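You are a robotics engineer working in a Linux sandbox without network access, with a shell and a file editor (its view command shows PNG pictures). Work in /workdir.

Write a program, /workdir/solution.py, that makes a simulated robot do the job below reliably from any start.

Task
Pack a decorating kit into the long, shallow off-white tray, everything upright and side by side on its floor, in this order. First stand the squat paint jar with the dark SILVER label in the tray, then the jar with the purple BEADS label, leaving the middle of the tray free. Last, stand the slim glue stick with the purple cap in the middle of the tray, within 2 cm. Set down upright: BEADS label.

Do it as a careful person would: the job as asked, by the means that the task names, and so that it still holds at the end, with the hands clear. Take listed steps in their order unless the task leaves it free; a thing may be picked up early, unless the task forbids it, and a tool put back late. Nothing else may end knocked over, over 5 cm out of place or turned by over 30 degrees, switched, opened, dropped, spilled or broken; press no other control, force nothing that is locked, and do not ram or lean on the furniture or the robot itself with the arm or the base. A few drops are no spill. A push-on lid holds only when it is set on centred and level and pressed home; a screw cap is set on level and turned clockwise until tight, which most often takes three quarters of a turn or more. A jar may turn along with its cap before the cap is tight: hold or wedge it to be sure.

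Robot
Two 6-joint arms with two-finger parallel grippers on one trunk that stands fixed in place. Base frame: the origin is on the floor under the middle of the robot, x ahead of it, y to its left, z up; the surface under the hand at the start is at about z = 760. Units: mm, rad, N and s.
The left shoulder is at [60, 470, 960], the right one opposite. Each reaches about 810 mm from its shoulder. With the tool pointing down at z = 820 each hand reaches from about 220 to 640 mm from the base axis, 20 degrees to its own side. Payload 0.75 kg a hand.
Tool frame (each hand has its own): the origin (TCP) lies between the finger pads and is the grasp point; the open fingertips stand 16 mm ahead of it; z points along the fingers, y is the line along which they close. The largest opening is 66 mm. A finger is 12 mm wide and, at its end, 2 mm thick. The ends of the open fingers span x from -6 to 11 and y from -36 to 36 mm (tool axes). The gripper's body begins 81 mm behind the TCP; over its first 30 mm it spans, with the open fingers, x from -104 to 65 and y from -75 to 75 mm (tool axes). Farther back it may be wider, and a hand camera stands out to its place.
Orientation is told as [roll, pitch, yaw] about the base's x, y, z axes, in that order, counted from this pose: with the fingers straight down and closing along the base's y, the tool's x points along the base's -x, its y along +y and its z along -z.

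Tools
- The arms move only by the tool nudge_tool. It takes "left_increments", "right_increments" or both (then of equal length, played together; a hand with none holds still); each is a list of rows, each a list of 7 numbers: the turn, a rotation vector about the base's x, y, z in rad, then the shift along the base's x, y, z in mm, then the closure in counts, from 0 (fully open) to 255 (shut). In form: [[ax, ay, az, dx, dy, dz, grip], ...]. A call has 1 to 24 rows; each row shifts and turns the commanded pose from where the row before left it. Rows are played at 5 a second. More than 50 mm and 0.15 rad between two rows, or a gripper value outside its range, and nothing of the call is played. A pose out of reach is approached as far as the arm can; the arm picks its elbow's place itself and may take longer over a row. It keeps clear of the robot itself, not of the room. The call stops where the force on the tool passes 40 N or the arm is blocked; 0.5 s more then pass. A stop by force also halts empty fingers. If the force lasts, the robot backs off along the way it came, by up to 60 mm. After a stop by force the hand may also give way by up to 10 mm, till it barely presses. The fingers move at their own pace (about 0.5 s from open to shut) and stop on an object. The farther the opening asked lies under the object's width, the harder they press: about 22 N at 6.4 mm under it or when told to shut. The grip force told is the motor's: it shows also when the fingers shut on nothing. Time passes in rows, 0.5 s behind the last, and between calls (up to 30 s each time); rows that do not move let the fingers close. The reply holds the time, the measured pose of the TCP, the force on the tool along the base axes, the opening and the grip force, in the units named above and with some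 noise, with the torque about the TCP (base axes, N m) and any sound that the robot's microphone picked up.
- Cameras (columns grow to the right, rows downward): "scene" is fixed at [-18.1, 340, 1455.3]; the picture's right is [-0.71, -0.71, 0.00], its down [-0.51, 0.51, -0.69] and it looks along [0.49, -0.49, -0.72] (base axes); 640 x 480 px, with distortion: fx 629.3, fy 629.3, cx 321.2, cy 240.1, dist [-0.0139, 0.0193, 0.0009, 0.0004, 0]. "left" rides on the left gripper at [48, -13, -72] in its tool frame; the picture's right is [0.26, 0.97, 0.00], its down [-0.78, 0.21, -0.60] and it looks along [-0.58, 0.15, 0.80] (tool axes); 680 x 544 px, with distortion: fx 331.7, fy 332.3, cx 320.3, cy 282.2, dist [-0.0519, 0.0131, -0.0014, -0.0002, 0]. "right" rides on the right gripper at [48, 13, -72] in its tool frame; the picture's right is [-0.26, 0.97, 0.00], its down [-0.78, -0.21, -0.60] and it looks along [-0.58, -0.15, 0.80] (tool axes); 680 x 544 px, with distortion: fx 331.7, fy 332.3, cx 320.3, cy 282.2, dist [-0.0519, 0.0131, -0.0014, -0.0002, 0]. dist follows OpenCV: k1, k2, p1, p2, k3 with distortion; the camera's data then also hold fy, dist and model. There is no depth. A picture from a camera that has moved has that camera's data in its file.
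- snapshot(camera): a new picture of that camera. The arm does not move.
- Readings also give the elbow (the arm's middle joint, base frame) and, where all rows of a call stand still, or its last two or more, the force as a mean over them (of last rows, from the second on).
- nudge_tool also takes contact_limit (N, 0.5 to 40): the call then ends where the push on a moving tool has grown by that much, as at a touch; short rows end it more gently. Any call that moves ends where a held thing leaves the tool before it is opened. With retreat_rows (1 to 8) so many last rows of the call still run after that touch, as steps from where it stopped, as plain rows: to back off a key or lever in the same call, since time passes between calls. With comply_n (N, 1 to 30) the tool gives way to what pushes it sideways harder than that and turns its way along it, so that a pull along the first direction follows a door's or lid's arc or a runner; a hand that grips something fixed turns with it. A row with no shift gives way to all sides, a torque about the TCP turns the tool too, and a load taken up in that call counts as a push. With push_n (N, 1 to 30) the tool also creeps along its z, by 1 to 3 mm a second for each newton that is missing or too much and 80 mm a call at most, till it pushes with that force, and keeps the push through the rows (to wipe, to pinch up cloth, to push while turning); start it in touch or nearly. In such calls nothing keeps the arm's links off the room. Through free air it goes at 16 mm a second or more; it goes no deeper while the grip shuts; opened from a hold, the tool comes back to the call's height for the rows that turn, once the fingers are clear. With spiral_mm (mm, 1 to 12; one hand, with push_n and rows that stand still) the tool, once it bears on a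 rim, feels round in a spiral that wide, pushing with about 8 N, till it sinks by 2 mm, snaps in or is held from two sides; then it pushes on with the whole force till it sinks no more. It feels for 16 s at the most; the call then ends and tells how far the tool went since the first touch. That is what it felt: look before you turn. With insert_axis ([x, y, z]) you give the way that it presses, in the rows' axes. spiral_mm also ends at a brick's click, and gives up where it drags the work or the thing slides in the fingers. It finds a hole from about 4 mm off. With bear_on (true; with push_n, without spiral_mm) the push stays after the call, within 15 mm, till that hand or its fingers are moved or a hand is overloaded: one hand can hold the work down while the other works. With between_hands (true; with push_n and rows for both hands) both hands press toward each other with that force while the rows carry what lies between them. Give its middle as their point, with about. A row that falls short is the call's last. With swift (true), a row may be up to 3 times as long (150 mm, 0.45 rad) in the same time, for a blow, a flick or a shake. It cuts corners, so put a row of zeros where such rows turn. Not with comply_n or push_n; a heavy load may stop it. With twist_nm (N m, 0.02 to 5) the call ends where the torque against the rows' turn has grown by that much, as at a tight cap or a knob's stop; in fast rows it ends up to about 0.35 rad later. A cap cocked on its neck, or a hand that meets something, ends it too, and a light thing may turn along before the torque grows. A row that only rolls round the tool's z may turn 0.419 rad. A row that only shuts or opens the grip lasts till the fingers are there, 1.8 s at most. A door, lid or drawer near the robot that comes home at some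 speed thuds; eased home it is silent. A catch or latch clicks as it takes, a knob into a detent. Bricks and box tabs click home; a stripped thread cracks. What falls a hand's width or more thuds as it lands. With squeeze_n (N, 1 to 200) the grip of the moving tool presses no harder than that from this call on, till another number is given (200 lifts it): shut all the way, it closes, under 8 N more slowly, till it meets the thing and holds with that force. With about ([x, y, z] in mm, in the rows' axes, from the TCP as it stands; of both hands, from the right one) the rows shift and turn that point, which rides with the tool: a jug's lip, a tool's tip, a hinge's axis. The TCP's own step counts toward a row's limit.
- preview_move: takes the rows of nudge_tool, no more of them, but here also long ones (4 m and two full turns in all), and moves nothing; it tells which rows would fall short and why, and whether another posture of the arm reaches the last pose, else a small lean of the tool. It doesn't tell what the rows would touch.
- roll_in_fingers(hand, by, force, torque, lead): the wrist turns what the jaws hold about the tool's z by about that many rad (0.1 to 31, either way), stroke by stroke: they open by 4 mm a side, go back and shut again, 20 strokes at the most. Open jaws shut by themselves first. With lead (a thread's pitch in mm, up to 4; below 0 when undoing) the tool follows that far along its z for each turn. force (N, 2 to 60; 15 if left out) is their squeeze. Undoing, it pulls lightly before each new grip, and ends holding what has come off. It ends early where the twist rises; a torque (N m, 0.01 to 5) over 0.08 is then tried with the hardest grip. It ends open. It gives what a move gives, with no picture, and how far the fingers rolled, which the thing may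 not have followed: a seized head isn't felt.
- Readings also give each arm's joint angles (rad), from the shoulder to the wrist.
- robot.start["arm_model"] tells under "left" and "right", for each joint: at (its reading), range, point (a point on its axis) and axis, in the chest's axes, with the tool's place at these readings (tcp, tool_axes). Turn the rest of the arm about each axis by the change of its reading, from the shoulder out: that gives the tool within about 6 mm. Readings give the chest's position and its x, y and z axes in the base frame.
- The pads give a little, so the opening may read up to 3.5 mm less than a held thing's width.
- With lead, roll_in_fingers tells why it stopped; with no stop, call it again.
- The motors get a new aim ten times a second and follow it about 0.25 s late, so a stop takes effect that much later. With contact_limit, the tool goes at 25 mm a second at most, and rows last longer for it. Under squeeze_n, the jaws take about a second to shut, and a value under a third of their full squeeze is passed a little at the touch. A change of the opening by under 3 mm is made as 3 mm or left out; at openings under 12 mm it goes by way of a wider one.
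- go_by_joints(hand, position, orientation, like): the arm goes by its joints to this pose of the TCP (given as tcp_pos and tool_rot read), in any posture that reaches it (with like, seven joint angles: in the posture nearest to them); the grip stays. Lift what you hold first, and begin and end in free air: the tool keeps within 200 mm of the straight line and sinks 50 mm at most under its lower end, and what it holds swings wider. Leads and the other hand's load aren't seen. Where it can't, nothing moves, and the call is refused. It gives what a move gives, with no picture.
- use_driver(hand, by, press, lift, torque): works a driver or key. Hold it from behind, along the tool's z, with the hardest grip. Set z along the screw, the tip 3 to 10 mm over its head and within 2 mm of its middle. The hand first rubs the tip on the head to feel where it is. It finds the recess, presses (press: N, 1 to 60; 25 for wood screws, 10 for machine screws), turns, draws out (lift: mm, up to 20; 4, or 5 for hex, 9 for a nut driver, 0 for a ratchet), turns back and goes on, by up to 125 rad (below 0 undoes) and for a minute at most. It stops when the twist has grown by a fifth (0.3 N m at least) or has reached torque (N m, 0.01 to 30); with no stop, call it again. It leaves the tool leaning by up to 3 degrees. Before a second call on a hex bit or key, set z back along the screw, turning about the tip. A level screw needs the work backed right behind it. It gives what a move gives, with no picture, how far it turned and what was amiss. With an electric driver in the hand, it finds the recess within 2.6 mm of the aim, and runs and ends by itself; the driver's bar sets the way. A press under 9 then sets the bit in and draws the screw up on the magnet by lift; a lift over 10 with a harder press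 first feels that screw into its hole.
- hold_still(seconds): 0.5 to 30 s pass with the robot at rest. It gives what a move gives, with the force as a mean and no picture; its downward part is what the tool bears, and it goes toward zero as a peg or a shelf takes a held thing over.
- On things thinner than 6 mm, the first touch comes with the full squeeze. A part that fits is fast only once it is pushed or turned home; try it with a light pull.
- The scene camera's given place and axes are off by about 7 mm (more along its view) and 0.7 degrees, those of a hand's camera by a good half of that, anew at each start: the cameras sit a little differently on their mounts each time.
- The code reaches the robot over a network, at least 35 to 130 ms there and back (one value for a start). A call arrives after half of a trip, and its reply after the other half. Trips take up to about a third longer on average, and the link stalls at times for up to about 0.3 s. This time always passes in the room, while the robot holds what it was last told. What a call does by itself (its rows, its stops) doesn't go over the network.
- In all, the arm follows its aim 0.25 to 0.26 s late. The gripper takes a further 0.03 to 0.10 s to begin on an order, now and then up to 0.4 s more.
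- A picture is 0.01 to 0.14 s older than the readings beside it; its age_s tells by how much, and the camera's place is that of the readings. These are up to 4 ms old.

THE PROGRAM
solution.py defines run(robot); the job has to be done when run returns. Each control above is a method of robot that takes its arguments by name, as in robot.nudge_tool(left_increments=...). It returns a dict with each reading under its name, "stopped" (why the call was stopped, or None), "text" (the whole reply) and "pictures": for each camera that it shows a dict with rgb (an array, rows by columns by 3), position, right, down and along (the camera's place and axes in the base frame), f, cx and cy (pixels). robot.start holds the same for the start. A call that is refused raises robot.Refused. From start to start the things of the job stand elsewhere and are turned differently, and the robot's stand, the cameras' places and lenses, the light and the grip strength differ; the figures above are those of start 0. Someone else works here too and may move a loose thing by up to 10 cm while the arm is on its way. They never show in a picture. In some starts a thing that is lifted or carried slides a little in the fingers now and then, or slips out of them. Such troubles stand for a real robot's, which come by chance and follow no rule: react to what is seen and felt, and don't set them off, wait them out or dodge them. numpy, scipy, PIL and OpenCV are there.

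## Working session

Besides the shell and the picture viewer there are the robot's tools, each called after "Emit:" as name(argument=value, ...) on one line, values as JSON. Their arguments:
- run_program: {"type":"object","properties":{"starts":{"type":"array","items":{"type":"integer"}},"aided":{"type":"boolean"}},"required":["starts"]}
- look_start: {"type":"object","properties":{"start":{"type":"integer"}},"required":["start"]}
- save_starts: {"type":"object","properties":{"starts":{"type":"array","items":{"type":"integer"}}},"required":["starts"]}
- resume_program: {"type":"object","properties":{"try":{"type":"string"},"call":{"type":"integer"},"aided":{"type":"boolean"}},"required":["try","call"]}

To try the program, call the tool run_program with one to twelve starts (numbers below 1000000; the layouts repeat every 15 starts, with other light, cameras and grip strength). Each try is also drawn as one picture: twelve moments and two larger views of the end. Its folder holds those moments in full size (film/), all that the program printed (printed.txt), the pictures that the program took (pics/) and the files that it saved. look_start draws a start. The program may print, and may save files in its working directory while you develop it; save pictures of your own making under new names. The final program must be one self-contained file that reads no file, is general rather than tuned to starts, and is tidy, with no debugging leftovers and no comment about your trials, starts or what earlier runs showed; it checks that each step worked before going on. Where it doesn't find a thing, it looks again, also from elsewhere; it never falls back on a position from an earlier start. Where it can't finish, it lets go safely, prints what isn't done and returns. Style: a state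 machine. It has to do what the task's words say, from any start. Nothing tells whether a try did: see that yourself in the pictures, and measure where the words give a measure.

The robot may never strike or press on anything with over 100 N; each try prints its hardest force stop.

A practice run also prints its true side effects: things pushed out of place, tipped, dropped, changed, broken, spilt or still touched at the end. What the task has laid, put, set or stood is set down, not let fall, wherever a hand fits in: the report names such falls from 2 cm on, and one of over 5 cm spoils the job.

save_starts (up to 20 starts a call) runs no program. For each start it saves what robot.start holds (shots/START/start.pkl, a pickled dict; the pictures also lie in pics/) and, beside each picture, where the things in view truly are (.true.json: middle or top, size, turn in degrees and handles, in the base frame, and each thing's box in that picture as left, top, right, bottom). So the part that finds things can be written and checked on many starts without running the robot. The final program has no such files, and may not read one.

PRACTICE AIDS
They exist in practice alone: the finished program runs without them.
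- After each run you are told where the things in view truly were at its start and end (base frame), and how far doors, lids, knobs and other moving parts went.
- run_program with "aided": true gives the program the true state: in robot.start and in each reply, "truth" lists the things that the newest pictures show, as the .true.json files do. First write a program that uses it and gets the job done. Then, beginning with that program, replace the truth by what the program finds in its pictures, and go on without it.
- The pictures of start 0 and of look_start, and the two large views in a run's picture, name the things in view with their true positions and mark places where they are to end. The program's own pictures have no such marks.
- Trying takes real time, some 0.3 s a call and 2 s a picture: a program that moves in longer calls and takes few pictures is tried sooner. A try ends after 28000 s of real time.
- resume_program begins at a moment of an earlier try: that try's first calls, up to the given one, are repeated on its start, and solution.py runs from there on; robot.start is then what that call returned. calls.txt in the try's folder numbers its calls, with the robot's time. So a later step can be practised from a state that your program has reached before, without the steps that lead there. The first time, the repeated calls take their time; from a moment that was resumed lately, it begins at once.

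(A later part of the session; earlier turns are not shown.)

```bash
cd /workdir && sed -n 520,1010p solution.py
```

```text
            rows = [[*turn_vector(b.R @ a.R.T).tolist(), *(b.p - a.p).tolist(), grip]
                    for a, b in zip([self.command] + chunk, chunk)]
            reply = self.robot.nudge_tool(**{self.hand + "_increments": rows})
            self.read(reply)
            self.command = chunk[-1]
            if reply["stopped"] or np.abs(self.lead()).max() > 0.15:
                raise MotionStopped(reply["stopped"] or f"the {self.hand} arm fell short")

    def follow(self, path):
        """Bring the joints' readings along a path, and learn from where they end."""
        if min(q[self.WRIST] for q in path) < min(0.12, self.q[self.WRIST] - 0.05):
            raise MotionStopped(f"the {self.hand} wrist would have to flip over")
        lead, last, travel, commands = self.lead(), self.q, np.zeros(6), []
        for q in path:
            change = q - last
            wanted = np.where(change > 0, self.lead_up, self.lead_down)
            lead = lead + np.clip(wanted - lead, -8 * np.abs(change), 8 * np.abs(change))
            travel = np.where(change * travel > 0, travel + change, change)
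            commands.append(q + lead)
            last = q
        self.play(commands, rests=1)
        self.learn(np.where(np.abs(travel) > 0.015, np.sign(travel), 0.0))

    def learn(self, directions):
        """Note the lead of the joints that have just moved in these directions."""
        surprise = self.lead() - np.where(directions > 0, self.lead_up, self.lead_down)
        surprise = np.clip(surprise, -0.03, 0.03) * (directions != 0)
        shared = np.array([0.6, 0.1, 0.5, 0.6, 0.6, 0.6])
        self.lead_up += surprise * np.where(directions > 0, 0.8, shared)
        self.lead_down += surprise * np.where(directions < 0, 0.8, shared)

    def resting_command(self):
        """A command in the middle of each joint's dead band, under which none of them creeps."""
        return self.q + (self.lead_up + self.lead_down) / 2

    def trim(self, changes):
        """Turn single joints by a little. All but the waist take a run-up, since they jump from rest."""
        rest = self.resting_command()
        rest[self.SHOULDER] = (self.q + self.lead())[self.SHOULDER]
        back, goal, directions = rest.copy(), rest.copy(), np.zeros(6)
        for joint, change in changes.items():
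            directions[joint] = np.sign(change)
            goal[joint] = self.q[joint] + change + (self.lead_up if change > 0 else self.lead_down)[joint]
            if joint != self.WAIST:
                back[joint] = goal[joint] - directions[joint] * max(0.04, abs(change))
        before = self.q
        self.play([back, back, (back + goal) / 2, goal], rests=1)
        directions[self.WAIST] *= abs(self.q - before)[self.WAIST] > 0.001
        self.learn(directions)

    def dip(self, angle):
        """Lower the hand by the shoulder alone, so that the other joints' friction plays no part."""
        start = self.resting_command()
        start[self.SHOULDER] = self.q[self.SHOULDER] + self.lead_up[self.SHOULDER]
        count = max(1, int(np.ceil(angle / 0.008)))
        self.play([start + np.eye(6)[self.SHOULDER] * angle * (k + 1) / count for k in range(count)], rests=1)

    def set_opening(self, opening):
        self.opening = opening
        self.play([self.resting_command()], rests=3)


# ---------------------------------------------------------------- what is where

@dataclass
class Fit:
    """The filter's state after fitting outlines, and how well they agree with the picture."""
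    x: np.ndarray
    P: np.ndarray
    inliers: float = 0.0
    support: float = 0.0  # share of the uncovered outline that has its edge in place
    pinned: bool = False  # whether those edges face enough ways to fix the place
    surprise: float = 0.0  # squared distance from the state before, in standard deviations

    def merit(self):
        return self.support if self.inliers > 9.0 and self.surprise < 25.0 else 0.0


class Belief:
    """A Kalman filter over the errors of the joints and cameras and the poses of the things."""

    def __init__(self, arms, views):
        self.arms = arms
        names = ["scene", *HANDS, *(hand + " mount" for hand in HANDS), *SHAPES]
        self.slot = {name: slice(6 * k, 6 * k + 6) for k, name in enumerate(names)}
        self.x = np.zeros(6 * len(names))
        self.P = np.zeros((len(self.x), len(self.x)))
        self.loosen("scene", [6.0] * 3 + [0.009] * 3)
        for hand in HANDS:
            self.loosen(hand, [0.015, 0.02, 0.02, 0.035, 0.035, 0.04])
            self.loosen(hand + " mount", [4.5, 3.0, 4.5] + [0.005] * 3)
        self.scene = views["scene"].given
        self.mounts = {hand: arms[hand].chain(arms[hand].q)[0].inverse() @ views[hand].given for hand in HANDS}
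        self.last_q = {hand: arms[hand].q for hand in HANDS}
        self.base = {}
        self.holder = {}

    def loosen(self, name, deviations):
        self.P[self.slot[name], self.slot[name]] += np.diag(np.square(deviations))

    def loosen_along(self, name, shift):
        """Allow for a thing to have slid by about this much, either way."""
        self.P[self.slot[name], self.slot[name]][:3, :3] += np.outer(shift, shift)

    def put(self, name, pose, deviations, holder=None):
        """Start a thing afresh at a pose in the base frame, or in the tool frame of the hand that holds it."""
        slot = self.slot[name]
        self.x[slot], self.P[slot, :], self.P[:, slot] = 0.0, 0.0, 0.0
        self.base[name], self.holder[name] = pose, holder
        self.loosen(name, deviations)

    def forget(self, name):
        self.base.pop(name, None)
        self.holder.pop(name, None)

    def knows(self, name):
        return name in self.base

    def drift(self, hand):
        """Play and sag change as the arm moves."""
        moved = np.abs(self.arms[hand].q - self.last_q[hand])
        self.last_q[hand] = self.arms[hand].q
        play = np.array([1.2, 0.5, 0.7, 1.5, 1.0, 1.0]) * 1e-3 * np.minimum(1.0, 0.3 + moved / 0.01)
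        self.loosen(hand, np.hypot(play, 0.003 * np.sqrt(moved.max())))

    # Each of the following gives a pose, and the twist that a change of the state gives it.

    def tool_twists(self, hand, x):
        arm = self.arms[hand]
        tool, points, axes = arm.chain(arm.q + x[self.slot[hand]])
        twists = np.zeros((6, len(x)))
        twists[:, self.slot[hand]] = np.vstack([np.cross(points, axes).T, axes.T])
        return tool, twists

    def part_twists(self, name, base, pivot, hand, x):
        parent, twists = self.tool_twists(hand, x) if hand else (Pose(np.eye(3), np.zeros(3)), np.zeros((6, len(x))))
        shift, rotation = x[self.slot[name]][:3], turn(x[self.slot[name]][3:])
        pivot = base.apply(pivot)
        pose = parent @ Pose(rotation @ base.R, rotation @ (base.p - pivot) + pivot + shift)
        lever = skew(parent.apply(pivot + shift)) @ parent.R
        twists[:, self.slot[name]] = np.block([[parent.R, lever], [np.zeros((3, 3)), parent.R]])
        return pose, twists

    def camera_twists(self, camera, x):
        if camera == "scene":
            return self.part_twists("scene", self.scene, np.zeros(3), None, x)
        return self.part_twists(camera + " mount", self.mounts[camera], np.zeros(3), camera, x)

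    def body_twists(self, name, x):
        if name in HANDS:
            return self.tool_twists(name, x)
        return self.part_twists(name, self.base[name], SHAPES[name].grip_z * UP, self.holder[name], x)

    def pose(self, name):
        """The pose of a thing, or of a hand's tool, in the base frame."""
        return self.body_twists(name, self.x)[0]

    def camera(self, camera):
        return self.camera_twists(camera, self.x)[0]

    def joint_error(self, hand):
        return self.x[self.slot[hand]]

    def spread(self, name, camera):
        """How uncertain a thing's place is as seen from a camera, in the worst direction."""
        pose, twists = self.body_twists(name, self.x)
        middle = pose.apply(SHAPES[name].grip_z * UP)
        moves = np.hstack([np.eye(3), -skew(middle)]) @ (twists - self.camera_twists(camera, self.x)[1])
        return np.sqrt(np.linalg.eigvalsh(moves @ self.P @ moves.T)[-1])

    def copy(self):
        other = copy.copy(self)
        other.x, other.P, other.base, other.holder = self.x.copy(), self.P.copy(), dict(self.base), dict(self.holder)
        return other

    def fit(self, view, name, features, mask, guess=None, reaches=(5, 3, 2, 2)):
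        """Fit the features' outlines to a picture, beginning at a guessed pose. Changes nothing."""
        x = self.x
        for reach in reaches:
            relative = self.camera_twists(view.camera, x)[0].inverse() @ (guess or self.body_twists(name, x)[0])
            guess, expected, misses, clear = None, *view.measure(features, relative, mask, reach)
            if clear.sum() < 8:
                return Fit(self.x, self.P)
            edges, misses = expected[clear], misses[clear]
            edges.pixels += misses[:, None] * edges.normals
            tolerance = np.hypot(0.6, 0.2 * view.focal[0] / relative.apply(edges.points)[:, 2])
            for _ in range(3):
                weights = 1 / (1 + (misses / np.maximum(tolerance, reach / 3)) ** 2)
                errors, slopes = self.edge_errors(view, name, edges, x)
                # All edges may lie a little too far in or out together.
                weighted = slopes.T * weights - np.outer(slopes.T @ weights, weights) / (weights.sum() + 6.0)
                gain = np.linalg.inv(np.eye(len(x)) + weighted @ slopes @ self.P)
                pull = gain @ weighted @ (slopes @ (x - self.x) - errors)
                x = self.x + self.P @ pull
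                misses = self.edge_errors(view, name, edges, x)[0]
        agreement = np.exp(-0.5 * (misses / tolerance) ** 2)
        share, facing = agreement.sum() / len(expected), edges.normals.T * agreement @ edges.normals
        weakest = np.linalg.eigvals(np.linalg.solve(expected.normals.T @ expected.normals + 2.0 * np.eye(2),
                                                    facing + 2.0 * share * np.eye(2))).real.min()
        P = self.P @ gain
        return Fit(x, (P + P.T) / 2, agreement.sum(), np.sqrt(share * weakest), np.linalg.eigvalsh(facing)[0] > 2.0,
                   pull @ self.P @ pull)

    def edge_errors(self, view, name, edges, x):
        """How far each outline point lies outside its edge, in pixels, and how that changes with the state."""
        camera, camera_twists = self.camera_twists(view.camera, x)
        body, body_twists = self.body_twists(name, x)
        world = body.apply(edges.points)
        seen = camera.inverse().apply(world)
        pixels = view.project(seen)
        slope = np.column_stack([((view.project(seen + 0.01 * axis) - pixels) * edges.normals).sum(axis=1) / 0.01
                                 for axis in np.eye(3)]) @ camera.R.T
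        slopes = np.hstack([slope, np.cross(world, slope)]) @ (body_twists - camera_twists)
        return ((pixels - edges.pixels) * edges.normals).sum(axis=1), slopes

    def accept(self, fit):
        self.x, self.P = fit.x.copy(), fit.P.copy()




# ---------------------------------------------------------------- looking

SEEN, MOVED, HIDDEN, MISSING = "seen", "moved", "hidden", "missing"
TABLE_MIDDLE = np.array([450.0, 0.0, TABLE_Z])


class Eyes:
    """Takes pictures and keeps the belief up to date with them."""

    def __init__(self, robot, arms):
        self.robot, self.arms = robot, arms
        self.first_views = {camera: View(camera, picture) for camera, picture in robot.start["pictures"].items()}
        self.belief = Belief(arms, self.first_views)
        self.uncalibrated, self.lost_at, self.held_pattern = set(HANDS), {}, None

    def snap(self, camera):
        if camera in HANDS:
            self.belief.drift(camera)
        return View(camera, self.robot.snapshot(camera=camera)["pictures"][camera])

    def lose(self, name):
        """Give up a thing's place, and keep it only as the place to search first."""
        self.lost_at[name] = self.belief.pose(name).apply(SHAPES[name].grip_z * UP)
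        self.belief.forget(name)

    def robot_solids(self, hand, own_camera):
        arm, tool = self.arms[hand], self.belief.pose(hand)
        solids = [tool.apply(on_finger(part, side, arm.gap)) for part in (FINGER_END, FINGER_ROOT) for side in (-1, 1)]
        if own_camera:
            return solids
        solids.append(tool.apply(box([-45, 45], [-75, 75], [-60, -125])))
        solids.append(tool.apply(box([-104, 65], [-30, 30], [-75, -150])))
        joints = arm.chain(arm.q + self.belief.joint_error(hand))[1][[Arm.SHOULDER, Arm.ELBOW, Arm.WRIST]]
        ends = [*joints, tool.apply(-120.0 * UP)]
        corners = box([-35, 35], [-35, 35], [-35, 35])
        return solids + [np.vstack([a + corners, b + corners]) for a, b in zip(ends, ends[1:])]

    def mask(self, view, name):
        """The part of a picture where a thing's edges can show: not under other things, nor against one of its colour."""
        belief = self.belief
        to_camera = belief.camera(view.camera).inverse()
        bodies = {thing: (to_camera @ belief.pose(thing)).apply(SHAPES[thing].body) for thing in ORDER if belief.knows(thing)}
        own = bodies.pop(name, None)
        before = [to_camera.apply(solid) for hand in HANDS for solid in self.robot_solids(hand, hand == view.camera)]
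        if own is None:
            return view.open_mask(before + list(bodies.values()))
        behind = []
        for thing, body in bodies.items():
            ranges = [flat_length(belief.pose(each).p - belief.camera(view.camera).p) for each in (thing, name)]
            if ranges[0] < ranges[1]:
                before.append(body)
            elif (name, thing) != ("glue", "silver"):
                behind.append(body)
        return view.open_mask(before) * np.maximum(view.open_mask(behind), view.interior(own))

    def calibrate_fingers(self, view):
        """Find how the hand's camera sits, from where its fingers appear."""
        hand = view.camera
        features = [finger_feature(side, self.arms[hand].gap) for side in (-1, 1)]
        fit = self.belief.fit(view, hand, features, view.open_mask([]), reaches=(30, 20, 14, 10, 6, 4, 2, 2))
        if fit.support > 0.5 and fit.surprise < 30.0:
            self.belief.accept(fit)
            self.uncalibrated.discard(hand)

    # finding things anew

    def freedom(self, name, pose):
        """How far a newly found thing may be from a pose. Near the tray it may rest on the rim, elsewhere on the table only."""
        if name == "tray":
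            return [40.0, 40.0, 0.0, 0.0, 0.0, 0.3]
        spin = 0.3 * is_lying(pose)
        if self.belief.knows("tray"):
            body = (self.belief.pose("tray").inverse() @ pose).apply(SHAPES[name].body)
            if np.all(np.maximum(body.min(axis=0), -body.max(axis=0))[:2] < TRAY_HALF + 20.0):
                return [40.0, 40.0, 6.0, 0.2, 0.2, spin]
        return [40.0, 40.0, 0.0, 0.0, 0.0, spin]

    def plausibility(self, name, pose):
        """1 for a free place where the hands work with ease; less far out, or far from where the thing was lost."""
        shape = SHAPES[name]
        stretch = min(flat_length(pose.p - arm.shoulder) for arm in self.arms.values())
        if pose.p[0] < 150.0 or not 170.0 < stretch < 760.0:
            return 0.0
        standing = [as_obstacle(thing, self.belief.pose(thing)) for thing in ORDER
                    if thing != name and self.belief.knows(thing) and not is_lying(self.belief.pose(thing))]
        if name != "tray" and clearance(pose.apply(np.outer([0.2, 0.5, 0.8], shape.height * UP)), standing) < 0.0:
            return 0.0
        strayed = flat_length(pose.p - self.lost_at.get(name, pose.p))
        return min(1.0, (620.0 / stretch) ** 2) * np.clip(1.25 - strayed / 600.0, 0.6, 1.0)

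    def shown_pixels(self, view, pose, points, mask):
        """The pixels of those points of a thing that show."""
        pixels = view.project((self.belief.camera(view.camera).inverse() @ pose).apply(points))
        return pixels[view.sample(mask, pixels) > 0.5]

    def side_pixels(self, view, name, pose, mask):
        """Pixels all over what shows of a thing's side."""
        shape, relative = SHAPES[name], self.belief.camera(view.camera).inverse() @ pose
        side = np.array([shape.radius * heading(bearing(relative.inverse().p) + angle) + z * UP
                         for angle in np.linspace(-1.2, 1.2, 17) for z in np.linspace(3.0, shape.label_top, 12)])
        return self.shown_pixels(view, pose, side, mask * view.open_mask([relative.apply(shape.feature.points)]))

    def likeness(self, view, name, pose, mask):
        """How well a picture fits a thing apart from its outline: a pale floor; a patterned body, its label and an even lid."""
        if name == "tray":
            floor = self.shown_pixels(view, pose, box(np.linspace(-70, 70, 15), [-20.0, 0.0, 20.0], [4.0]), mask)
            return float(np.sum(view.warmth(floor) > 3.0) <= len(floor) / 2)
        if name == "glue" and not is_lying(pose):
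            return 1.0
        side = self.side_pixels(view, name, pose, mask)
        label = view.label(side) if name in JARS else None
        pattern = np.ptp(np.percentile(view.sample(view.light, side), [4, 96])) if len(side) > 25 else 0.2
        likeness = np.clip(pattern / 0.25, 0.3, 1.0) * (label in (None, name))
        if name in JARS and not is_lying(pose):
            top = np.vstack([ring(radius, SHAPES[name].height, 12) for radius in (6.0, 13.0, 20.0)])
            lid = view.sample(view.light, self.shown_pixels(view, pose, top, mask))
            if len(lid) <= 10 or np.percentile(lid, 90) > 0.8 or np.ptp(np.percentile(lid, [10, 90])) > 0.15:
                likeness *= 0.55 if label else 0.0
        return likeness

    def is_other_jar(self, view, name):
        side = self.side_pixels(view, name, self.belief.pose(name), self.mask(view, name))
        return name in JARS and view.label(side) not in (name, None)

    def candidates(self, view, name, around, reach, lying):
        """Poses in which a thing may stand or lie around a place, as (merit, pose)."""
        shape, trial, mask, found = SHAPES[name], self.belief.copy(), self.mask(view, name), []
        if lying:
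            start = laid(name, around, 0.0)
            yaws = np.radians(np.arange(0, 360, 12))
        else:
            start = upright([around[0], around[1], TABLE_Z])
            yaws = np.radians(np.arange(0, 180, 6)) if name == "tray" else [0.0]
        hits = view.scan(shape.landmark, trial.camera(view.camera), start, reach, yaws, mask)
        for score, hit in islice((pair for pair in hits if self.plausibility(name, pair[1])), 6):
            trial.x, trial.P = self.belief.x.copy(), self.belief.P.copy()
            trial.put(name, hit, self.freedom(name, hit))
            fit = trial.fit(view, name, [shape.landmark], mask, reaches=(8, 5, 3, 2, 2))
            if fit.pinned and fit.merit():
                trial.accept(fit)
                pose = trial.pose(name)
                weight = min(1.0, score / 0.6) * self.plausibility(name, pose) * self.likeness(view, name, pose, mask)
                found.append((fit.merit() * weight, pose))
        return found

    def settle(self, view, name, pose):
        """Believe a thing to be where a picture shows it, whatever was believed before."""
        self.belief.put(name, pose, self.freedom(name, pose))
        self.belief.accept(self.belief.fit(view, name, [SHAPES[name].feature], self.mask(view, name)))
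        self.lost_at.pop(name, None)

    def discover(self, view, names, wary=False):
        """Search a picture for things whose place is not known; gives the names of those found.

        Other dark things look like jars, so a wary search takes only a clear match for one.
        """
        options, found = [], set()
        for name in names:
            searches = [(TABLE_MIDDLE, 900.0, False)]
            if name in self.lost_at and name != "tray":
                searches.append((self.lost_at[name], 320.0, True))
            options += [(merit, name, pose) for search in searches for merit, pose in self.candidates(view, name, *search)]
        for merit, name, pose in sorted(options, key=lambda option: -option[0]):
            if merit < (0.36 if name == "tray" else 0.85 if wary and name in JARS else 0.47) or name in found:
                continue
            points = SHAPES[name].feature.points
            if len(self.shown_pixels(view, pose, points, self.mask(view, name))) > 0.3 * len(points):
                self.settle(view, name, pose)
                found.add(name)
        return found

    # following known things

    def track(self, view, name):
        """Fit a known thing where it is expected, or else where someone may have moved it."""
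        belief, feature = self.belief, SHAPES[name].feature
        camera, pose, mask = belief.camera(view.camera), belief.pose(name), self.mask(view, name)
        sight = camera.p - pose.apply(SHAPES[name].height * UP)
        slope = sight[2] / np.linalg.norm(sight)
        outline = view.outline(feature, camera.inverse() @ pose)
        shown = len(view.uncovered(outline, mask))
        if slope < {"tray": 0.42, "glue": 0.0}.get(name, 0.33) or shown < max(14, 0.15 * len(outline)):
            return HIDDEN
        fits = [belief.fit(view, name, [feature], mask)]
        if fits[0].merit() < 0.7:
            reach = np.clip(3.0 * belief.spread(name, view.camera) / max(slope, 0.4), 10.0, 70.0)
            yaws = [-0.07, 0.0, 0.07] if name == "tray" or is_lying(pose) else [0.0]
            fits += [belief.fit(view, name, [feature], mask, hit, (8, 5, 3, 2, 2))
                     for _, hit in islice(view.scan(feature, camera, pose, reach, yaws, mask), 2)]
        best = max(fits, key=Fit.merit)
        if best.merit() < 0.55:
            merit, found = max(self.candidates(view, name, pose.p, 130.0, False), key=lambda pair: pair[0], default=(0.0, None))
            if merit > max(0.5, best.merit() + 0.15):
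                self.settle(view, name, found)
                return MOVED if displacement(name, pose, belief.pose(name)) > 8.0 else SEEN
        if best.merit() > 0.4 and (best.pinned or belief.spread(name, view.camera) < 4.0):
            belief.accept(best)
            return SEEN if best.pinned else HIDDEN
        faint = all(fit.support < 0.25 or fit.surprise > 25.0 for fit in fits)
        return MISSING if faint and shown > 0.4 * len(outline) else HIDDEN

    def take_hold(self, name, hand):
        """From now on a thing rides with a hand, in the middle between the fingers."""
        held = self.belief.pose(hand).inverse() @ self.belief.pose(name)
        held.p[1] -= held.apply(SHAPES[name].grip_z * UP)[1]
        self.belief.put(name, held, [1.5, 0.5, 1.5, 0.015, 0.02, 0.015], hand)
        self.held_pattern = None

    def body_pattern(self, view, name, mask):
        """The fine detail on a thing's body; NaN elsewhere."""
        body = (self.belief.camera(view.camera).inverse() @ self.belief.pose(name)).apply(SHAPES[name].body)
        return np.where(mask * view.interior(body) > 0.5, view.pattern(), np.nan)

    def looks_unchanged(self, pattern):
        """Whether the held thing's detail lies where it lay in the picture."""
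        if self.held_pattern is None:
            return True
        both = np.isfinite(pattern + self.held_pattern)
        now, before = pattern[both], self.held_pattern[both]
        return now @ before >= 0.75 * np.linalg.norm(now) * np.linalg.norm(before)

    def track_held(self, view, name):
        """Fit the thing in the fingers, allowing for it to have slid or swung between them."""
        belief, shape, mask = self.belief, SHAPES[name], self.mask(view, name)
        features, pose = [shape.feature, *shape.marks], belief.pose(name)
        belief.loosen(name, [0.2, 0.1, 0.2, 0.002, 0.003, 0.002])
        best = belief.fit(view, name, features, mask)
        steady = self.looks_unchanged(self.body_pattern(view, name, mask))
        if not steady or (best.merit() > 0.5 and best.surprise > 12.0):
            trial = belief.copy()
            trial.loosen(name, [2.0, 0.3, 2.0, 0.015, 0.07, 0.02])
            trial.loosen_along(name, 7.0 * belief.pose(view.camera).R[2])
            wide = max((trial.fit(view, name, features, mask, pose.shifted(-slide * UP), (12, 8, 5, 3, 2))
                        for slide in np.arange(-3.0, 22.0, 3.0)), key=Fit.merit)
            best = wide if wide.merit() > best.merit() - 0.02 * (best.surprise > 4.0) else best
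        if best.merit() > (0.5 if steady else 0.3):
            belief.accept(best)
            if self.held_pattern is None or not steady:
                self.held_pattern = self.body_pattern(view, name, self.mask(view, name))
            return MOVED if displacement(name, pose, belief.pose(name)) > 3.0 else SEEN
        if self.held_pattern is None:
            self.held_pattern = self.body_pattern(view, name, mask)
        shown = view.uncovered(view.outline(shape.feature, belief.camera(view.camera).inverse() @ pose), mask)
        return HIDDEN if steady or len(shown) < 35 else MISSING

    def look(self, camera, doubtful, skip):
        """Take a picture and fit the things in it, the nearest first; tells how it went with each.

        A doubtful thing that a hand's camera misses is searched for anew, and so are jars that were mixed up.
        """
        view, belief = self.snap(camera), self.belief
        if camera in self.uncalibrated and camera not in belief.holder.values():
            self.calibrate_fingers(view)
        results = dict.fromkeys(SHAPES, HIDDEN)
        names = [name for name in SHAPES if belief.knows(name) and name not in skip]
        for name in sorted(names, key=lambda name: np.linalg.norm(belief.pose(name).p - belief.camera(camera).p)):
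            if belief.holder[name] == camera:
                results[name] = self.track_held(view, name)
            elif not belief.holder[name]:
                results[name] = self.track(view, name)
        if camera in HANDS and not any(belief.holder.values()):
            checked = [name for name in names if name in doubtful]
            if any(results[name] == SEEN and self.is_other_jar(view, name) for name in checked):
                for jar in JARS:
                    results[jar] = MISSING
                    belief.forget(jar)
            for name in checked:
                if results[name] == MISSING and belief.knows(name):
                    self.lose(name)
        unknown = [name for name in SHAPES if not belief.knows(name) and name not in skip]
```

```bash
cd /workdir && sed -n 1010,1240p solution.py
```

```text
        unknown = [name for name in SHAPES if not belief.knows(name) and name not in skip]
        results.update(dict.fromkeys(self.discover(view, unknown), MOVED))
        return results


# ---------------------------------------------------------------- planning

LEANS = np.radians([0, 8, 15, 20, 25, 30, 35, 40, 45, 50, 55, 60, 66, 72])
RIGHTING_LEANS = np.outer(LEANS[LEANS > 0.5], [1, -1]).ravel()
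TURNING_LEANS = np.radians(np.outer(np.arange(50, 145, 10), [1, -1]).ravel())
ROLLS = np.radians([0, -10, 10, -22, 22])
SWINGS = np.radians([0, -15, 15, -30, 30, -45, 45, -65, 65])
ALL_SWINGS = np.radians(np.arange(-180, 180, 20))
TRAVEL_Z = 930.0
LOOKOUT_Z = 990.0
CARRY_HEIGHT = 32.0
HOVER_HEIGHT = 25.0
STAND_OFF = 100.0


@dataclass
class Leg:
    """One pick and set-down. The fingers keep their lean to the thing, and head as given at the two places."""
    cost: float = np.inf
    hand: str = ""
    lean: float = 0.0
    pick_yaw: float = 0.0
    place_yaw: float = 0.0
    spot: np.ndarray = None  # a place on the table; none for the thing's seat in the tray
    laying: Pose = None  # the tool's pose at that spot, if the thing is only laid there another way round


def grip_pose(name, thing, yaw, lean):
    """The tool's pose when it holds a thing, with the fingertips clear of the table.

    It holds the lid or cap, or the body where it comes from the side and the body fits between the fingers.
    """
    axes, shape = tool_axes(yaw, lean), SHAPES[name]
    by_body = abs(lean) > 1.3 and 2 * shape.radius < FULL_GAP - 8.0
    tool = thing @ Pose(axes, (0.45 * shape.height if by_body else shape.grip_z) * UP - axes @ PINCH)
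    return tool.shifted(max(0.0, TABLE_Z + 16.0 - tool.apply(PINCH)[2]) * UP)


def drawn_back(tool, distance):
    return tool.shifted(-distance * tool.R[:, 2])


def opening_for(name, spare):
    return min(FULL_GAP, SHAPES[name].grip_width + spare)


class Planner:
    """Chooses hands, leans, headings and ways that stay within reach and clear of the other things."""

    def __init__(self, arms, belief):
        self.arms, self.belief = arms, belief
        self.silver_side = heading(0.0)  # points from the middle of the tray toward the end for the SILVER jar
        self.first_places = {}
        self.failed = []  # (name, hand, yaw) of the grips that came to nothing
        self.easy_stretch = 555.0  # the straighter the arm beyond this, the more its friction reads as a force

    def obstacles(self, skip):
        return [as_obstacle(name, self.belief.pose(name)) for name in ORDER if name != skip and self.belief.knows(name)]

    def seat(self, name):
        """Where a thing's foot is to stand in the tray: the stick goes halfway between the jars."""
        tray, shape = self.belief.pose("tray"), SHAPES[name]
        axis = tray.R[:, 0] * (1.0 if tray.R[:, 0] @ self.silver_side > 0 else -1.0)
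        along = shape.seat if name == "silver" else -shape.seat
        if name == "glue" and all(self.belief.knows(jar) for jar in JARS):
            jars = sum((self.belief.pose(jar).p - tray.p) @ axis for jar in JARS)
            along = np.clip((jars - SHAPES["silver"].radius + SHAPES["beads"].radius) / 2, -7.0, 7.0)
        return tray.p + along * axis + (shape.seat_z - TABLE_Z) * UP

    def strain(self, hand, tool):
        """How awkward a pose is for an arm; infinite where it is out of reach or the gripper meets the table."""
        stretch, roll, bend, spin = self.arms[hand].posture(tool)
        if not (215.0 < stretch < 592.0 and 0.3 < bend < 2.05 and abs(roll) < 1.9 and abs(spin) < 2.7) \
                or tool.apply(GRIPPER_BODY)[:, 2].min() < TABLE_Z + 12.0:
            return np.inf
        beyond = max(0.0, stretch - self.easy_stretch)
        return (beyond / 20) ** 2 + (max(0.0, beyond - 25.0) / 6) ** 2 + (max(0.0, 0.55 - bend) / 0.15) ** 2

    def grips(self, hand, name, thing, lean, yaws, gap, obstacles):
        """The feasible ones of some (cost, yaw) grips on a thing, as (cost, yaw, tool), the best first."""
        skin, found = hand_skin(gap), []
        for cost, yaw in yaws:
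            tool = grip_pose(name, thing, yaw, lean)
            cost += max(self.strain(hand, pose) for pose in (tool, drawn_back(tool, STAND_OFF)))
            if cost < np.inf and tool.apply(skin)[:, 2].min() > TABLE_Z + 2.0:
                room = min(clearance(drawn_back(tool, back).apply(skin), obstacles) for back in (0.0, 25.0, 60.0, STAND_OFF))
                if room > 1.0:
                    found.append((cost + (max(0.0, 20.0 - room) / 7) ** 2, yaw, tool))
        return sorted(found, key=lambda grip: grip[0])

    def can_carry(self, hand, start, end):
        return all(self.strain(hand, pose.shifted(CARRY_HEIGHT * UP)) < np.inf for pose in start.steps_to(end, 80.0, 0.2))

    def arrival(self, hand, name, lean, start, foot, obstacles, righting):
        """(cost, yaw) of the best way to stand a held thing at a place, coming from a pose of the tool."""
        if clearance(foot[None], obstacles) < SHAPES[name].radius:
            return np.inf, 0.0
        outward = bearing(foot - self.arms[hand].shoulder) + np.pi * (lean < 0)
        yaws = [(swing ** 2 / 2, outward + swing) for swing in ALL_SWINGS] if righting \
            else [(3.0 * abs(swing), outward + swing) for swing in SWINGS]
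        for cost, yaw, tool in self.grips(hand, name, upright(foot), lean, yaws, opening_for(name, 10.0), obstacles):
            if self.can_carry(hand, start, tool):
                return cost, yaw
        return np.inf, 0.0

    def picks(self, hand, name, thing, lean, obstacles):
        """The feasible grips to pick a thing up with; those like one that has failed come late."""
        if is_lying(thing):
            yaws = [(8.0 * abs(roll), np.pi * (lean < 0) + roll) for roll in ROLLS]
        else:
            yaws = [(3.0 * abs(swing), bearing(thing.p - self.arms[hand].shoulder) + swing) for swing in SWINGS]
        failed = np.array([grip[2] for grip in self.failed if grip[:2] == (name, hand)])
        yaws = [(cost + 3.0 * np.sum(np.cos(failed - yaw) > 0.94), yaw) for cost, yaw in yaws]
        return self.grips(hand, name, thing, lean, yaws, opening_for(name, 16.0), obstacles)

    def leg(self, name, thing, foot, obstacles):
        """The best leg from a thing's pose to standing at a place. A lying thing is taken from the side of its top."""
        best, lying = Leg(), is_lying(thing)
        for hand, lean in product(HANDS, RIGHTING_LEANS if lying else LEANS):
            cost = ((abs(lean) - 0.9) / 0.4) ** 2 if lying else ((lean - 0.2) / 0.3) ** 2
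            picks = self.picks(hand, name, thing, lean, obstacles) if cost < best.cost else []
            if picks and cost + picks[0][0] < best.cost:
                pick_cost, pick_yaw, tool = picks[0]
                place_cost, place_yaw = self.arrival(hand, name, lean, tool, foot, obstacles, lying)
                if cost + pick_cost + place_cost < best.cost:
                    best = Leg(cost + pick_cost + place_cost, hand, lean, pick_yaw, place_yaw)
        return best

    def free_spots(self, name, room=25.0):
        """Places on the bare table between those where the kit was first found."""
        obstacles, spots = self.obstacles(name), []
        if self.belief.knows("tray"):
            obstacles += [(self.belief.pose("tray").apply(np.array([x, 0.0, 0.0])), 45.0, FLOOR_Z) for x in (-55, 0, 55)]
        for (a, b), share in product(combinations(self.first_places.values(), 2), (0.0, 1.0, 0.5, 0.25, 0.75)):
            spot = np.array([*(a + share * (b - a))[:2], TABLE_Z])
            if clearance(spot[None] - 100.0 * UP, obstacles) > SHAPES[name].radius + room \
                    and all(flat_length(spot - other) > 40.0 for other in spots):
                spots.append(spot)
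        return spots

    def turning_leg(self, name):
        """For a thing that lies so that no hand can stand it up: lay it on a free spot, turned so that one can."""
        thing, obstacles, best = self.belief.pose(name), self.obstacles(name), Leg()
        picks = [(cost + ((abs(lean) - np.pi / 2) / 0.5) ** 2, hand, lean, yaw, tool)
                 for hand, lean in product(HANDS, TURNING_LEANS)
                 for cost, yaw, tool in self.picks(hand, name, thing, lean, obstacles)[:1]]
        for spot, top in product(self.free_spots(name, 45.0) if picks else [], ALL_SWINGS[::2]):
            target, rest = laid(name, spot, top), None
            for cost, hand, lean, yaw, tool in picks:
                for total, _, end in self.grips(hand, name, target, lean, [(cost, yaw)], opening_for(name, 10.0), obstacles):
                    total += flat_length(spot - thing.p) / 100 + np.linalg.norm(turn_vector(end.R @ tool.R.T))
                    if total < best.cost and self.can_carry(hand, tool, end):
                        rest = rest or self.leg(name, target, spot, obstacles)
                        if total + rest.cost < best.cost:
                            best = Leg(total + rest.cost, hand, lean, yaw, yaw, spot, end)
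        return best

    def next_leg(self, name):
        """Straight to the seat where that works; else by way of a spot on the table."""
        thing, seat, obstacles = self.belief.pose(name), self.seat(name), self.obstacles(name)
        best = Leg() if is_lying(thing) else self.leg(name, thing, seat, obstacles)
        if best.cost > 22.0:
            for spot in self.free_spots(name):
                first = self.leg(name, thing, spot, obstacles)
                first.cost += 6.0 + flat_length(spot - thing.p) / 100
                if first.cost < best.cost:
                    first.cost += self.leg(name, upright(spot), seat, obstacles).cost
                    best = min(best, replace(first, spot=spot), key=lambda leg: leg.cost)
        if is_lying(thing) and best.cost > 18.0:
            turning = self.turning_leg(name)
            best = turning if turning.cost + 14.0 < best.cost else best
        return best

    def choose_ends(self):
        """Give the SILVER jar the end of the tray that makes the whole job easiest."""
        def total(side):
            self.silver_side, cost = side, 0.0
            poses = {name: self.belief.pose(name) for name in ORDER if self.belief.knows(name)}
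            for name in [jar for jar in JARS if jar in poses]:
                others = [as_obstacle(other, pose) for other, pose in poses.items() if other != name]
                if flat_length(poses[name].p - self.seat(name)) > 10.0:
                    cost += 5.0 + min(30.0, self.leg(name, poses[name], self.seat(name), others).cost)
                poses[name] = upright(self.seat(name))
            return cost
        axis = self.belief.pose("tray").R[:, 0]
        self.silver_side = min((axis, -axis), key=total)

    def carry_way(self, hand, name, goal, gate):
        """Poses that take a held thing low over the table to its goal, or to beside it along the gate."""
        start = self.belief.pose(hand)
        held = start.inverse() @ self.belief.pose(name)
        body = np.vstack([ring(SHAPES[name].radius, z, 16) for z in np.linspace(0, SHAPES[name].height, 4)])
        skin, obstacles = np.vstack([hand_skin(self.arms[hand].gap), held.apply(body)]), self.obstacles(name)
        ends = [(pose.p, clearance(pose.apply(skin), obstacles)) for pose in (start, goal)]
        across = heading(bearing(goal.p - start.p) + np.pi / 2)
        best = (np.inf, [goal])
        for rise, bulge, side in product((0.0, 30.0, 60.0, 90.0), (0, -40, 40, -80, 80, -120, 120), (0, -65, 65)):
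            cost = rise / 15 + abs(bulge) / 80 + abs(side) / 130
            if cost >= best[0]:
                continue
            end = goal.shifted(side * gate)
            first, last = start.shifted(rise * UP), end.shifted(rise * UP)
            way = [first, first.toward(last, 0.5).shifted(bulge * across), last, end]
            samples = [pose for a, b in zip([start] + way, way + [goal]) for pose in a.steps_to(b, 12.0, 0.2)]
            lack = max(min(22.0, *(room + 0.15 * np.linalg.norm(pose.p - place) for place, room in ends))
                       - clearance(pose.apply(skin), obstacles) for pose in samples)
            cost += (max(0.0, lack) / 2.5) ** 2 + min(50.0, max(self.strain(hand, pose) for pose in way))
            if cost < best[0]:
                best = (cost, way)
        return best[1]

    def lookouts(self, places):
        """Hands and their poses that overlook some places: from straight on first, then from the sides."""
        for swing, place in product((0.0, 0.7, -0.7), places):
            for hand in sorted(HANDS, key=lambda hand: flat_length(place - self.arms[hand].shoulder)):
                yaw = bearing(place - self.arms[hand].shoulder) + swing
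                for lean, back in ((0.15, 100.0), (0.45, 210.0), (0.0, 50.0)):
                    tool = Pose(tool_axes(yaw, lean), np.array([*(place - back * heading(yaw))[:2], LOOKOUT_Z]))
                    if self.strain(hand, tool) < 2.0 and flat_length(tool.p - self.arms[hand].shoulder) > 200.0:
                        yield hand, tool
                        break


# ---------------------------------------------------------------- the job

MOST_STATES = 300
```

```bash
cd /workdir && sed -n 1236,1659p solution.py
```

```text
# ---------------------------------------------------------------- the job

MOST_STATES = 300
MOST_APPROACHES = 10  # for each thing
WARY_APPROACHES = 4  # from this one on, a thing is taken even where the hand's camera can't make it out
MOST_TRIES = 6  # to bring a held thing to its place
MOST_LOOKOUTS = 12  # in one search
MOST_STOPS = 12


def other(hand):
    return HANDS[hand == HANDS[0]]


class Job:
    """The state machine. Each state is a method that returns the next state, or None at the end.

    survey -> search -> scout -> plan -> approach -> grasp -> lift -> carry -> hover -> lower -> release -> withdraw
    -> search and on to the next thing, till plan leads to inspect and finish. A step that fails leads back to search
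    with an empty hand, or to carry or set_aside with a full one; a stopped move leads to recover.
    """

    def __init__(self, robot):
        self.robot = robot
        self.arms = {hand: Arm(robot, hand) for hand in HANDS}
        self.eyes = Eyes(robot, self.arms)
        self.belief = self.eyes.belief
        self.planner = Planner(self.arms, self.belief)
        self.name, self.leg, self.hand = ORDER[0], Leg(), HANDS[0]
        self.doubtful, self.parked, self.visited = set(), set(), []
        self.approaches = Counter()
        self.tries = self.stops = self.inspections = 0

    def run(self):
        state = self.survey
        for _ in range(MOST_STATES):
            try:
                state = state()
            except (MotionStopped, self.robot.Refused) as stop:
                print(f"A move ended early: {stop}")
                self.stops += 1
                for arm in self.arms.values():
                    arm.command = None
                state = self.recover if self.stops < MOST_STOPS else self.finish
            if state is None:
                return
        self.finish()

    # moves

    def move(self, hand, poses, step):
        """Take the tool through poses in rows of about this length, easing into the last one."""
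        arm, error = self.arms[hand], self.belief.joint_error(hand)
        samples, q, path = [self.belief.pose(hand)], arm.q + error, []
        for pose in poses:
            if np.linalg.norm(pose.p - samples[-1].p) > 1.0 or pose is poses[-1]:
                samples += samples[-1].steps_to(pose, step, step / 220)
        if step > 10.0:
            samples[-1:] = [samples[-2].toward(samples[-1], share) for share in (0.6, 0.88, 1.0)]
        for pose in samples[1:]:
            q = arm.solve(pose, q)
            path.append(q - error)
        self.hand = hand
        self.parked.discard(hand)
        arm.follow(path)

    def travel(self, hand, goal):
        """Go up, across above all the things, and down. Where the wrist would come out straight, lean less on the way."""
        start = self.belief.pose(hand)
        level = max(TRAVEL_Z, min(start.p[2], goal.p[2]))
        way = [pose.shifted(max(0.0, level - pose.p[2]) * UP) for pose in (start, goal)]
        bends = [self.arms[hand].posture(pose)[2] for pose in [way[0]] + way[0].steps_to(way[1], 20.0, 0.05)]
        if min(bends) < min(0.45, bends[0], bends[-1]) - 0.03:
            middle = way[0].toward(way[1], np.argmin(bends) / (len(bends) - 1))
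            way.insert(1, Pose(turn(0.5 * middle.R[:, 1]) @ middle.R, middle.p))
        self.move(hand, way + [goal], 30.0)

    def park(self, hand):
        if hand not in self.parked:
            arm = self.arms[hand]
            yaw = -0.15 * np.sign(arm.shoulder[1])
            self.travel(hand, Pose(tool_axes(yaw, 0.0), arm.shoulder + 250.0 * heading(yaw) + 60.0 * UP))
            self.parked.add(hand)

    def align(self, goal, point, way, axis, tolerance):
        """Trim waist and wrist till a point of the tool, going along a way, will meet its goal: above all along an axis."""
        arm, joints = self.arms[self.hand], [Arm.WAIST, Arm.WRIST]
        weights = np.array([unit(np.cross(way, np.cross(axis, UP))), 0.6 * unit(np.cross(way, axis)), 0.2 * unit(way)])
        for _ in range(5):
            tool, points, axes = arm.chain(arm.q + self.belief.joint_error(self.hand))
            here = tool.apply(point)
            error = weights @ (goal - here) * [1.0, 1.0, 0.0]
            effects = weights @ np.cross(axes[joints], here - points[joints]).T
            changes = np.linalg.solve(effects.T @ effects + 1500.0 * np.eye(2), effects.T @ error)
            gain = np.linalg.norm(error) - np.linalg.norm(error - effects @ changes)
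            if abs(error[0]) < tolerance and (abs(error[1]) < 0.6 * (tolerance + 1.6) or gain < 0.8):
                return
            changes = {joint: np.clip(change, -0.04, 0.04) for joint, change, effect in zip(joints, changes, effects.T)
                       if abs(change) * np.linalg.norm(effect) > 0.35}
            if changes:
                arm.trim(changes)

    def raise_held(self, height):
        """Lift the held thing straight up till its lowest point is this high over the table."""
        lowest = self.belief.pose(self.name).apply(SHAPES[self.name].body)[:, 2].min()
        if lowest < TABLE_Z + height - 8.0:
            self.move(self.hand, [self.belief.pose(self.hand).shifted((TABLE_Z + height - lowest) * UP)], 9.0)

    # what is known

    def look(self, camera, skip=()):
        """A thing that is found in a new place stays in doubt till another picture shows it there."""
        results = self.eyes.look(camera, self.doubtful, skip)
        self.doubtful -= {name for name, result in results.items() if result == SEEN}
        self.doubtful |= {name for name in SHAPES if not self.belief.knows(name)}
        return results

    def look_while_holding(self, skip=()):
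        if not self.is_gripping():
            raise MotionStopped(f"{TITLES[self.name]} has left the fingers")
        return self.look(self.hand, skip)

    def is_gripping(self):
        arm = self.arms[self.hand]
        return arm.opening == 0.0 and -5.0 < arm.gap - SHAPES[self.name].grip_width < 5.0

    def is_held(self):
        return self.belief.knows(self.name) and self.belief.holder[self.name] is not None

    def off_seat(self, name):
        """How far a thing's foot is from its seat: along the tray, across it and above."""
        return self.belief.pose("tray").R.T @ (self.belief.pose(name).p - self.planner.seat(name))

    def is_packed(self, name):
        if not (self.belief.knows(name) and self.belief.knows("tray")) or self.belief.holder[name]:
            return False
        leeway = [8.0, 10.0, 4.5] if name == "glue" else [6.5, 7.0, 4.5]
        return np.all(np.abs(self.off_seat(name)) < leeway) and self.belief.pose(name).tilt() < 0.17

    def note_failure(self):
        self.planner.failed.append((self.name, self.leg.hand, self.leg.pick_yaw))

    def grip(self):
        return grip_pose(self.name, self.belief.pose(self.name), self.leg.pick_yaw, self.leg.lean)

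    def goal(self):
        return self.planner.seat(self.name) if self.leg.spot is None else self.leg.spot

    def holding_at(self, foot):
        """The tool's pose that holds the thing upright with its foot at a place."""
        held = self.belief.pose(self.hand).inverse() @ self.belief.pose(self.name)
        axes = tool_axes(self.leg.place_yaw, self.leg.lean)
        axes = turn(np.cross(axes @ held.R[:, 2], UP)) @ axes
        return Pose(axes, foot - axes @ held.p)

    def hover_pose(self):
        """The tool's pose from which the shoulder alone lowers the held thing onto its place."""
        arm, entry = self.arms[self.hand], self.holding_at(self.goal() + 3.0 * UP)
        angle = (TABLE_Z + HOVER_HEIGHT - self.goal()[2] - 3.0) / flat_length(self.goal() - arm.shoulder)
        return arm.chain(arm.solve(entry, arm.q) - angle * np.eye(6)[Arm.SHOULDER])[0]

    def trouble_on_the_way(self):
        """Look with a full hand; gives the state that deals with what has changed, if anything has."""
        results = self.look_while_holding()
        if self.leg.spot is None and results["tray"] in (HIDDEN, MISSING):
            from_above = self.look("scene")["tray"]
            if from_above in (SEEN, MOVED):
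                results["tray"] = from_above
        if self.leg.spot is None and MISSING in (results["tray"], results[self.name]):
            return self.set_aside
        return self.carry if MOVED in results.values() else None

    # states with an empty hand

    def survey(self):
        """Calibrate the hands' cameras and find the kit in the first picture."""
        for hand in HANDS:
            self.eyes.calibrate_fingers(self.eyes.first_views[hand])
        self.doubtful = set(SHAPES) - self.eyes.discover(self.eyes.first_views["scene"], SHAPES, wary=True)
        return self.search

    def search(self):
        """With the hands out of the way, look from above for the things in doubt."""
        if self.doubtful:
            for hand in (self.hand, other(self.hand)):
                self.park(hand)
            self.look("scene")
        self.visited = []
        return self.scout

    def scout(self):
        """Look with a hand's camera, from one viewpoint after another, till no thing is in doubt."""
        known = [name for name in SHAPES if self.belief.knows(name)]
        places = [self.belief.pose(name).p for name in known if name in self.doubtful] + list(self.eyes.lost_at.values())
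        if self.doubtful - set(known):
            places += [self.belief.pose(name).p for name in reversed(known)][:2]
            places += [arm.shoulder + 450.0 * heading(-0.5 * np.sign(arm.shoulder[1])) for arm in self.arms.values()]
        for hand, lookout in self.planner.lookouts(places):
            if self.doubtful and len(self.visited) < MOST_LOOKOUTS and all(flat_length(lookout.p - p) > 45.0 for p in self.visited):
                self.visited.append(lookout.p)
                self.park(other(hand))
                self.arms[hand].opening = FULL_GAP
                self.travel(hand, lookout)
                self.look(hand)
                return self.scout
        self.doubtful.clear()
        for name in known:
            self.planner.first_places.setdefault(name, self.belief.pose(name).p)
        return self.plan

    def plan(self):
        """Take the first thing that isn't in its place, and choose how to move it."""
        if self.belief.knows("tray") and not any(map(self.is_packed, JARS)):
            self.planner.choose_ends()
        name = next((name for name in ORDER if not self.is_packed(name)), None)
        if name is None:
            return self.inspect
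        self.name = name
        self.approaches[name] += 1
        if not (self.belief.knows(name) and self.belief.knows("tray")) or self.approaches[name] > MOST_APPROACHES:
            return self.finish
        self.leg = self.planner.next_leg(name)
        if self.leg.cost < np.inf:
            return self.approach
        self.approaches[name] += 2
        self.eyes.lose(name)
        self.doubtful |= {name, "tray"}
        return self.search

    def approach(self):
        """Come up to the thing along the fingers, with a look at each stop."""
        name, hand = self.name, self.leg.hand
        self.park(other(hand))
        self.arms[hand].opening = FULL_GAP
        self.travel(hand, drawn_back(self.grip(), STAND_OFF))
        self.doubtful.add(name)
        for distance in (60.0, 30.0, None):
            results = self.look(hand)
            if self.is_packed(name):
                return self.withdraw
            if MOVED in results.values() and self.belief.knows(name):
                return self.plan
            if results[name] == MISSING or (name in self.doubtful and self.approaches[name] < WARY_APPROACHES):
                self.note_failure()
                return self.withdraw
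            if distance:
                self.arms[hand].opening = opening_for(name, 16.0)
                self.move(hand, [drawn_back(self.grip(), distance)], 10.0)
        return self.grasp

    def grasp(self):
        """Bring the fingers round the lid or cap and shut them."""
        name, hand, shape = self.name, self.hand, SHAPES[self.name]
        arm, grip = self.arms[hand], self.grip()
        room = (arm.opening - shape.grip_width) / 2
        self.align(grip.apply(PINCH), PINCH, grip.R[:, 2], grip.R[:, 1], 0.27 * room)
        self.move(hand, [grip], 7.0)
        if self.look(hand)[name] in (SEEN, HIDDEN):
            miss = self.belief.pose(hand).inverse().apply(self.grip().apply(PINCH)) - PINCH
            if np.all(np.abs(miss) < [5.5, room + 1.0, 5.0]):
                arm.set_opening(0.0)
        if not self.is_gripping():
            self.note_failure()
            return self.withdraw
        self.eyes.take_hold(name, hand)
        self.tries = 0
        return self.lift

    def withdraw(self):
        """Open the fingers, draw them back or else up, and look at what they leave."""
        arm = self.arms[self.hand]
        if arm.opening == 0.0:
            arm.set_opening(opening_for(self.name, 10.0))
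        self.doubtful.add(self.name)
        start = self.belief.pose(self.hand)
        end = drawn_back(start, STAND_OFF)
        if self.planner.strain(self.hand, end) == np.inf:
            end = start.shifted(STAND_OFF * UP)
        if start.p[2] < TRAVEL_Z:
            self.move(self.hand, [start.toward(end, 0.4)], 8.0)
            arm.opening = FULL_GAP
            self.move(self.hand, [end], 20.0)
        self.look(self.hand)
        return self.search

    # states with a full hand

    def lift(self):
        """Lift the thing a little, and see how it hangs and what stands round it."""
        self.look_while_holding()
        self.raise_held(CARRY_HEIGHT)
        self.look("scene")
        self.look_while_holding()
        return self.lay_aside if self.leg.laying else self.carry

    def lay_aside(self):
        """Take a lying thing to where it is to lie another way round."""
        way = self.planner.carry_way(self.hand, self.name, self.leg.laying.shifted(CARRY_HEIGHT * UP), np.zeros(3))
        self.move(self.hand, way, 20.0)
        self.look_while_holding()
        return self.put_down

    def carry(self):
        """Carry the thing to its place, turning it upright if it lay."""
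        name, hand, leg = self.name, self.hand, self.leg
        self.tries += 1
        self.raise_held(CARRY_HEIGHT)
        cost, place_yaw = self.planner.arrival(hand, name, leg.lean, self.belief.pose(hand).shifted(-CARRY_HEIGHT * UP),
                                               self.goal(), self.planner.obstacles(name), leg.spot is not None)
        if self.tries > MOST_TRIES or cost == np.inf:
            return self.set_aside
        leg.place_yaw = place_yaw
        above = np.array([*self.goal()[:2], FLOOR_Z + CARRY_HEIGHT])
        gate = self.belief.pose("tray").R[:, 1] if leg.spot is None else np.zeros(3)
        self.move(hand, self.planner.carry_way(hand, name, self.holding_at(above), gate), 20.0)
        trouble = self.trouble_on_the_way()
        if not trouble and flat_length(self.belief.pose(name).p - self.goal()) > 15.0:
            self.move(hand, [self.holding_at(np.array([*self.goal()[:2], above[2]]))], 9.0)
            trouble = self.trouble_on_the_way()
        return trouble or self.hover

    def hover(self):
        """Centre the thing just above the tray's rim."""
        name, hand = self.name, self.hand
        self.move(hand, [self.hover_pose()], 7.0)
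        trouble = self.trouble_on_the_way()
        if trouble or self.leg.spot is not None:
            return trouble or self.lower
        foot = (self.belief.pose(hand).inverse() @ self.belief.pose(name)).p
        if flat_length(self.hover_pose().apply(foot) - self.belief.pose(name).p) > 9.0:
            return self.carry
        tolerance = {"silver": 0.8, "beads": 1.2, "glue": 2.0}[name]
        entry = self.goal() + 3.0 * UP
        self.align(entry, foot, entry - self.hover_pose().apply(foot), self.belief.pose("tray").R[:, 1], tolerance)
        return self.trouble_on_the_way() or self.lower

    def lower(self):
        """Lower the thing till it stands; where it is left too high or off its seat, it rests on the rim."""
        name, arm = self.name, self.arms[self.hand]
        for _ in range(2):
            foot = self.belief.pose(name).p
            arm.dip((foot[2] - self.goal()[2] + 3.5) / flat_length(foot - arm.shoulder))
            self.look_while_holding(skip=set(SHAPES) - {name})
            if self.belief.pose(name).p[2] < self.goal()[2] + 2.2:
                break
        if self.leg.spot is not None:
            return self.release
        seated = np.all(np.abs(self.off_seat(name)) < ([5.0, 7.0, 3.0] if name == "glue" else [4.0, 4.5, 3.0]))
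        self.belief.loosen("tray", [2.0, 2.0, 0.0, 0.0, 0.0, 0.02])
        return self.release if seated else self.carry

    def release(self):
        """Let go of the thing where it stands."""
        name = self.name
        foot = self.belief.pose(name).p
        self.arms[self.hand].set_opening(opening_for(name, 10.0))
        if self.leg.spot is None:
            for packed in filter(self.is_packed, ORDER):
                self.belief.loosen(packed, [1.5, 1.5, 0.3, 0.01, 0.01, 0.0])
            self.belief.put(name, upright([*foot[:2], self.goal()[2]]), [2.0, 2.0, 1.5, 0.04, 0.04, 0.0])
        else:
            self.belief.put(name, upright([*foot[:2], TABLE_Z]), [3.0, 3.0, 0.0, 0.0, 0.0, 0.0])
        return self.withdraw

    def set_aside(self):
        """The place can't be reached this way: stand the thing on the table, to begin afresh."""
        name, hand, foot = self.name, self.hand, self.belief.pose(self.name).p
        self.note_failure()
        self.doubtful.add("tray")
        start, obstacles = self.belief.pose(hand).shifted(-CARRY_HEIGHT * UP), self.planner.obstacles(name)
        spots = [spot for spot in self.planner.free_spots(name)
                 if self.planner.arrival(hand, name, self.leg.lean, start, spot, obstacles, True)[0] < np.inf]
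        if spots and self.tries <= MOST_TRIES + (self.leg.spot is None):
            self.leg.spot, self.tries = min(spots, key=lambda spot: flat_length(spot - foot)), MOST_TRIES - 2
            return self.carry
        return self.put_down

    def put_down(self):
        """Lower the thing straight down, as it is, and let go."""
        arm, body = self.arms[self.hand], self.belief.pose(self.name).apply(SHAPES[self.name].body)
        self.move(self.hand, [self.belief.pose(self.hand).shifted((TABLE_Z - body[:, 2].min()) * UP)], 5.0)
        arm.set_opening(opening_for(self.name, 10.0))
        self.eyes.lose(self.name)
        return self.withdraw

    # states for either

    def recover(self):
        """After a stopped move: go on with what is still held, or else look for it."""
        self.doubtful.add("tray")
        self.arms[self.hand].anchor()
        if self.is_held() and self.is_gripping():
            self.planner.easy_stretch = max(535.0, self.planner.easy_stretch - 4.0)
            return self.lift
        if self.is_held():
            print(f"Lost hold of {TITLES[self.name]}; looking for it.")
            self.eyes.lose(self.name)
        return self.withdraw

    def inspect(self):
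        """With the hands out of the way, see that everything still stands in the tray."""
        for hand in (self.hand, other(self.hand)):
            self.park(hand)
        self.doubtful = {name for name, result in self.look("scene").items() if result in (MISSING, MOVED)}
        self.inspections += 1
        return self.search if self.doubtful and self.inspections < 3 and self.inspections % 2 else self.finish

    def finish(self):
        """Leave the hands empty and clear, and tell what is and isn't done."""
        steps = [self.put_down, self.withdraw] if self.is_held() and self.is_gripping() else []
        for step in steps + [partial(self.park, self.hand), partial(self.park, other(self.hand))]:
            with suppress(MotionStopped, self.robot.Refused):
                step()
        undone = [TITLES[name] for name in ORDER if not self.is_packed(name)]
        unseen = [TITLES[name] for name in SHAPES if not self.belief.knows(name)]
        if unseen:
            print(f"Not found: {', '.join(unseen)}.")
        print(f"Not done: {', '.join(undone)} not standing in place in the tray." if undone else "The kit is packed.")


def run(robot):
    Job(robot).run()
```

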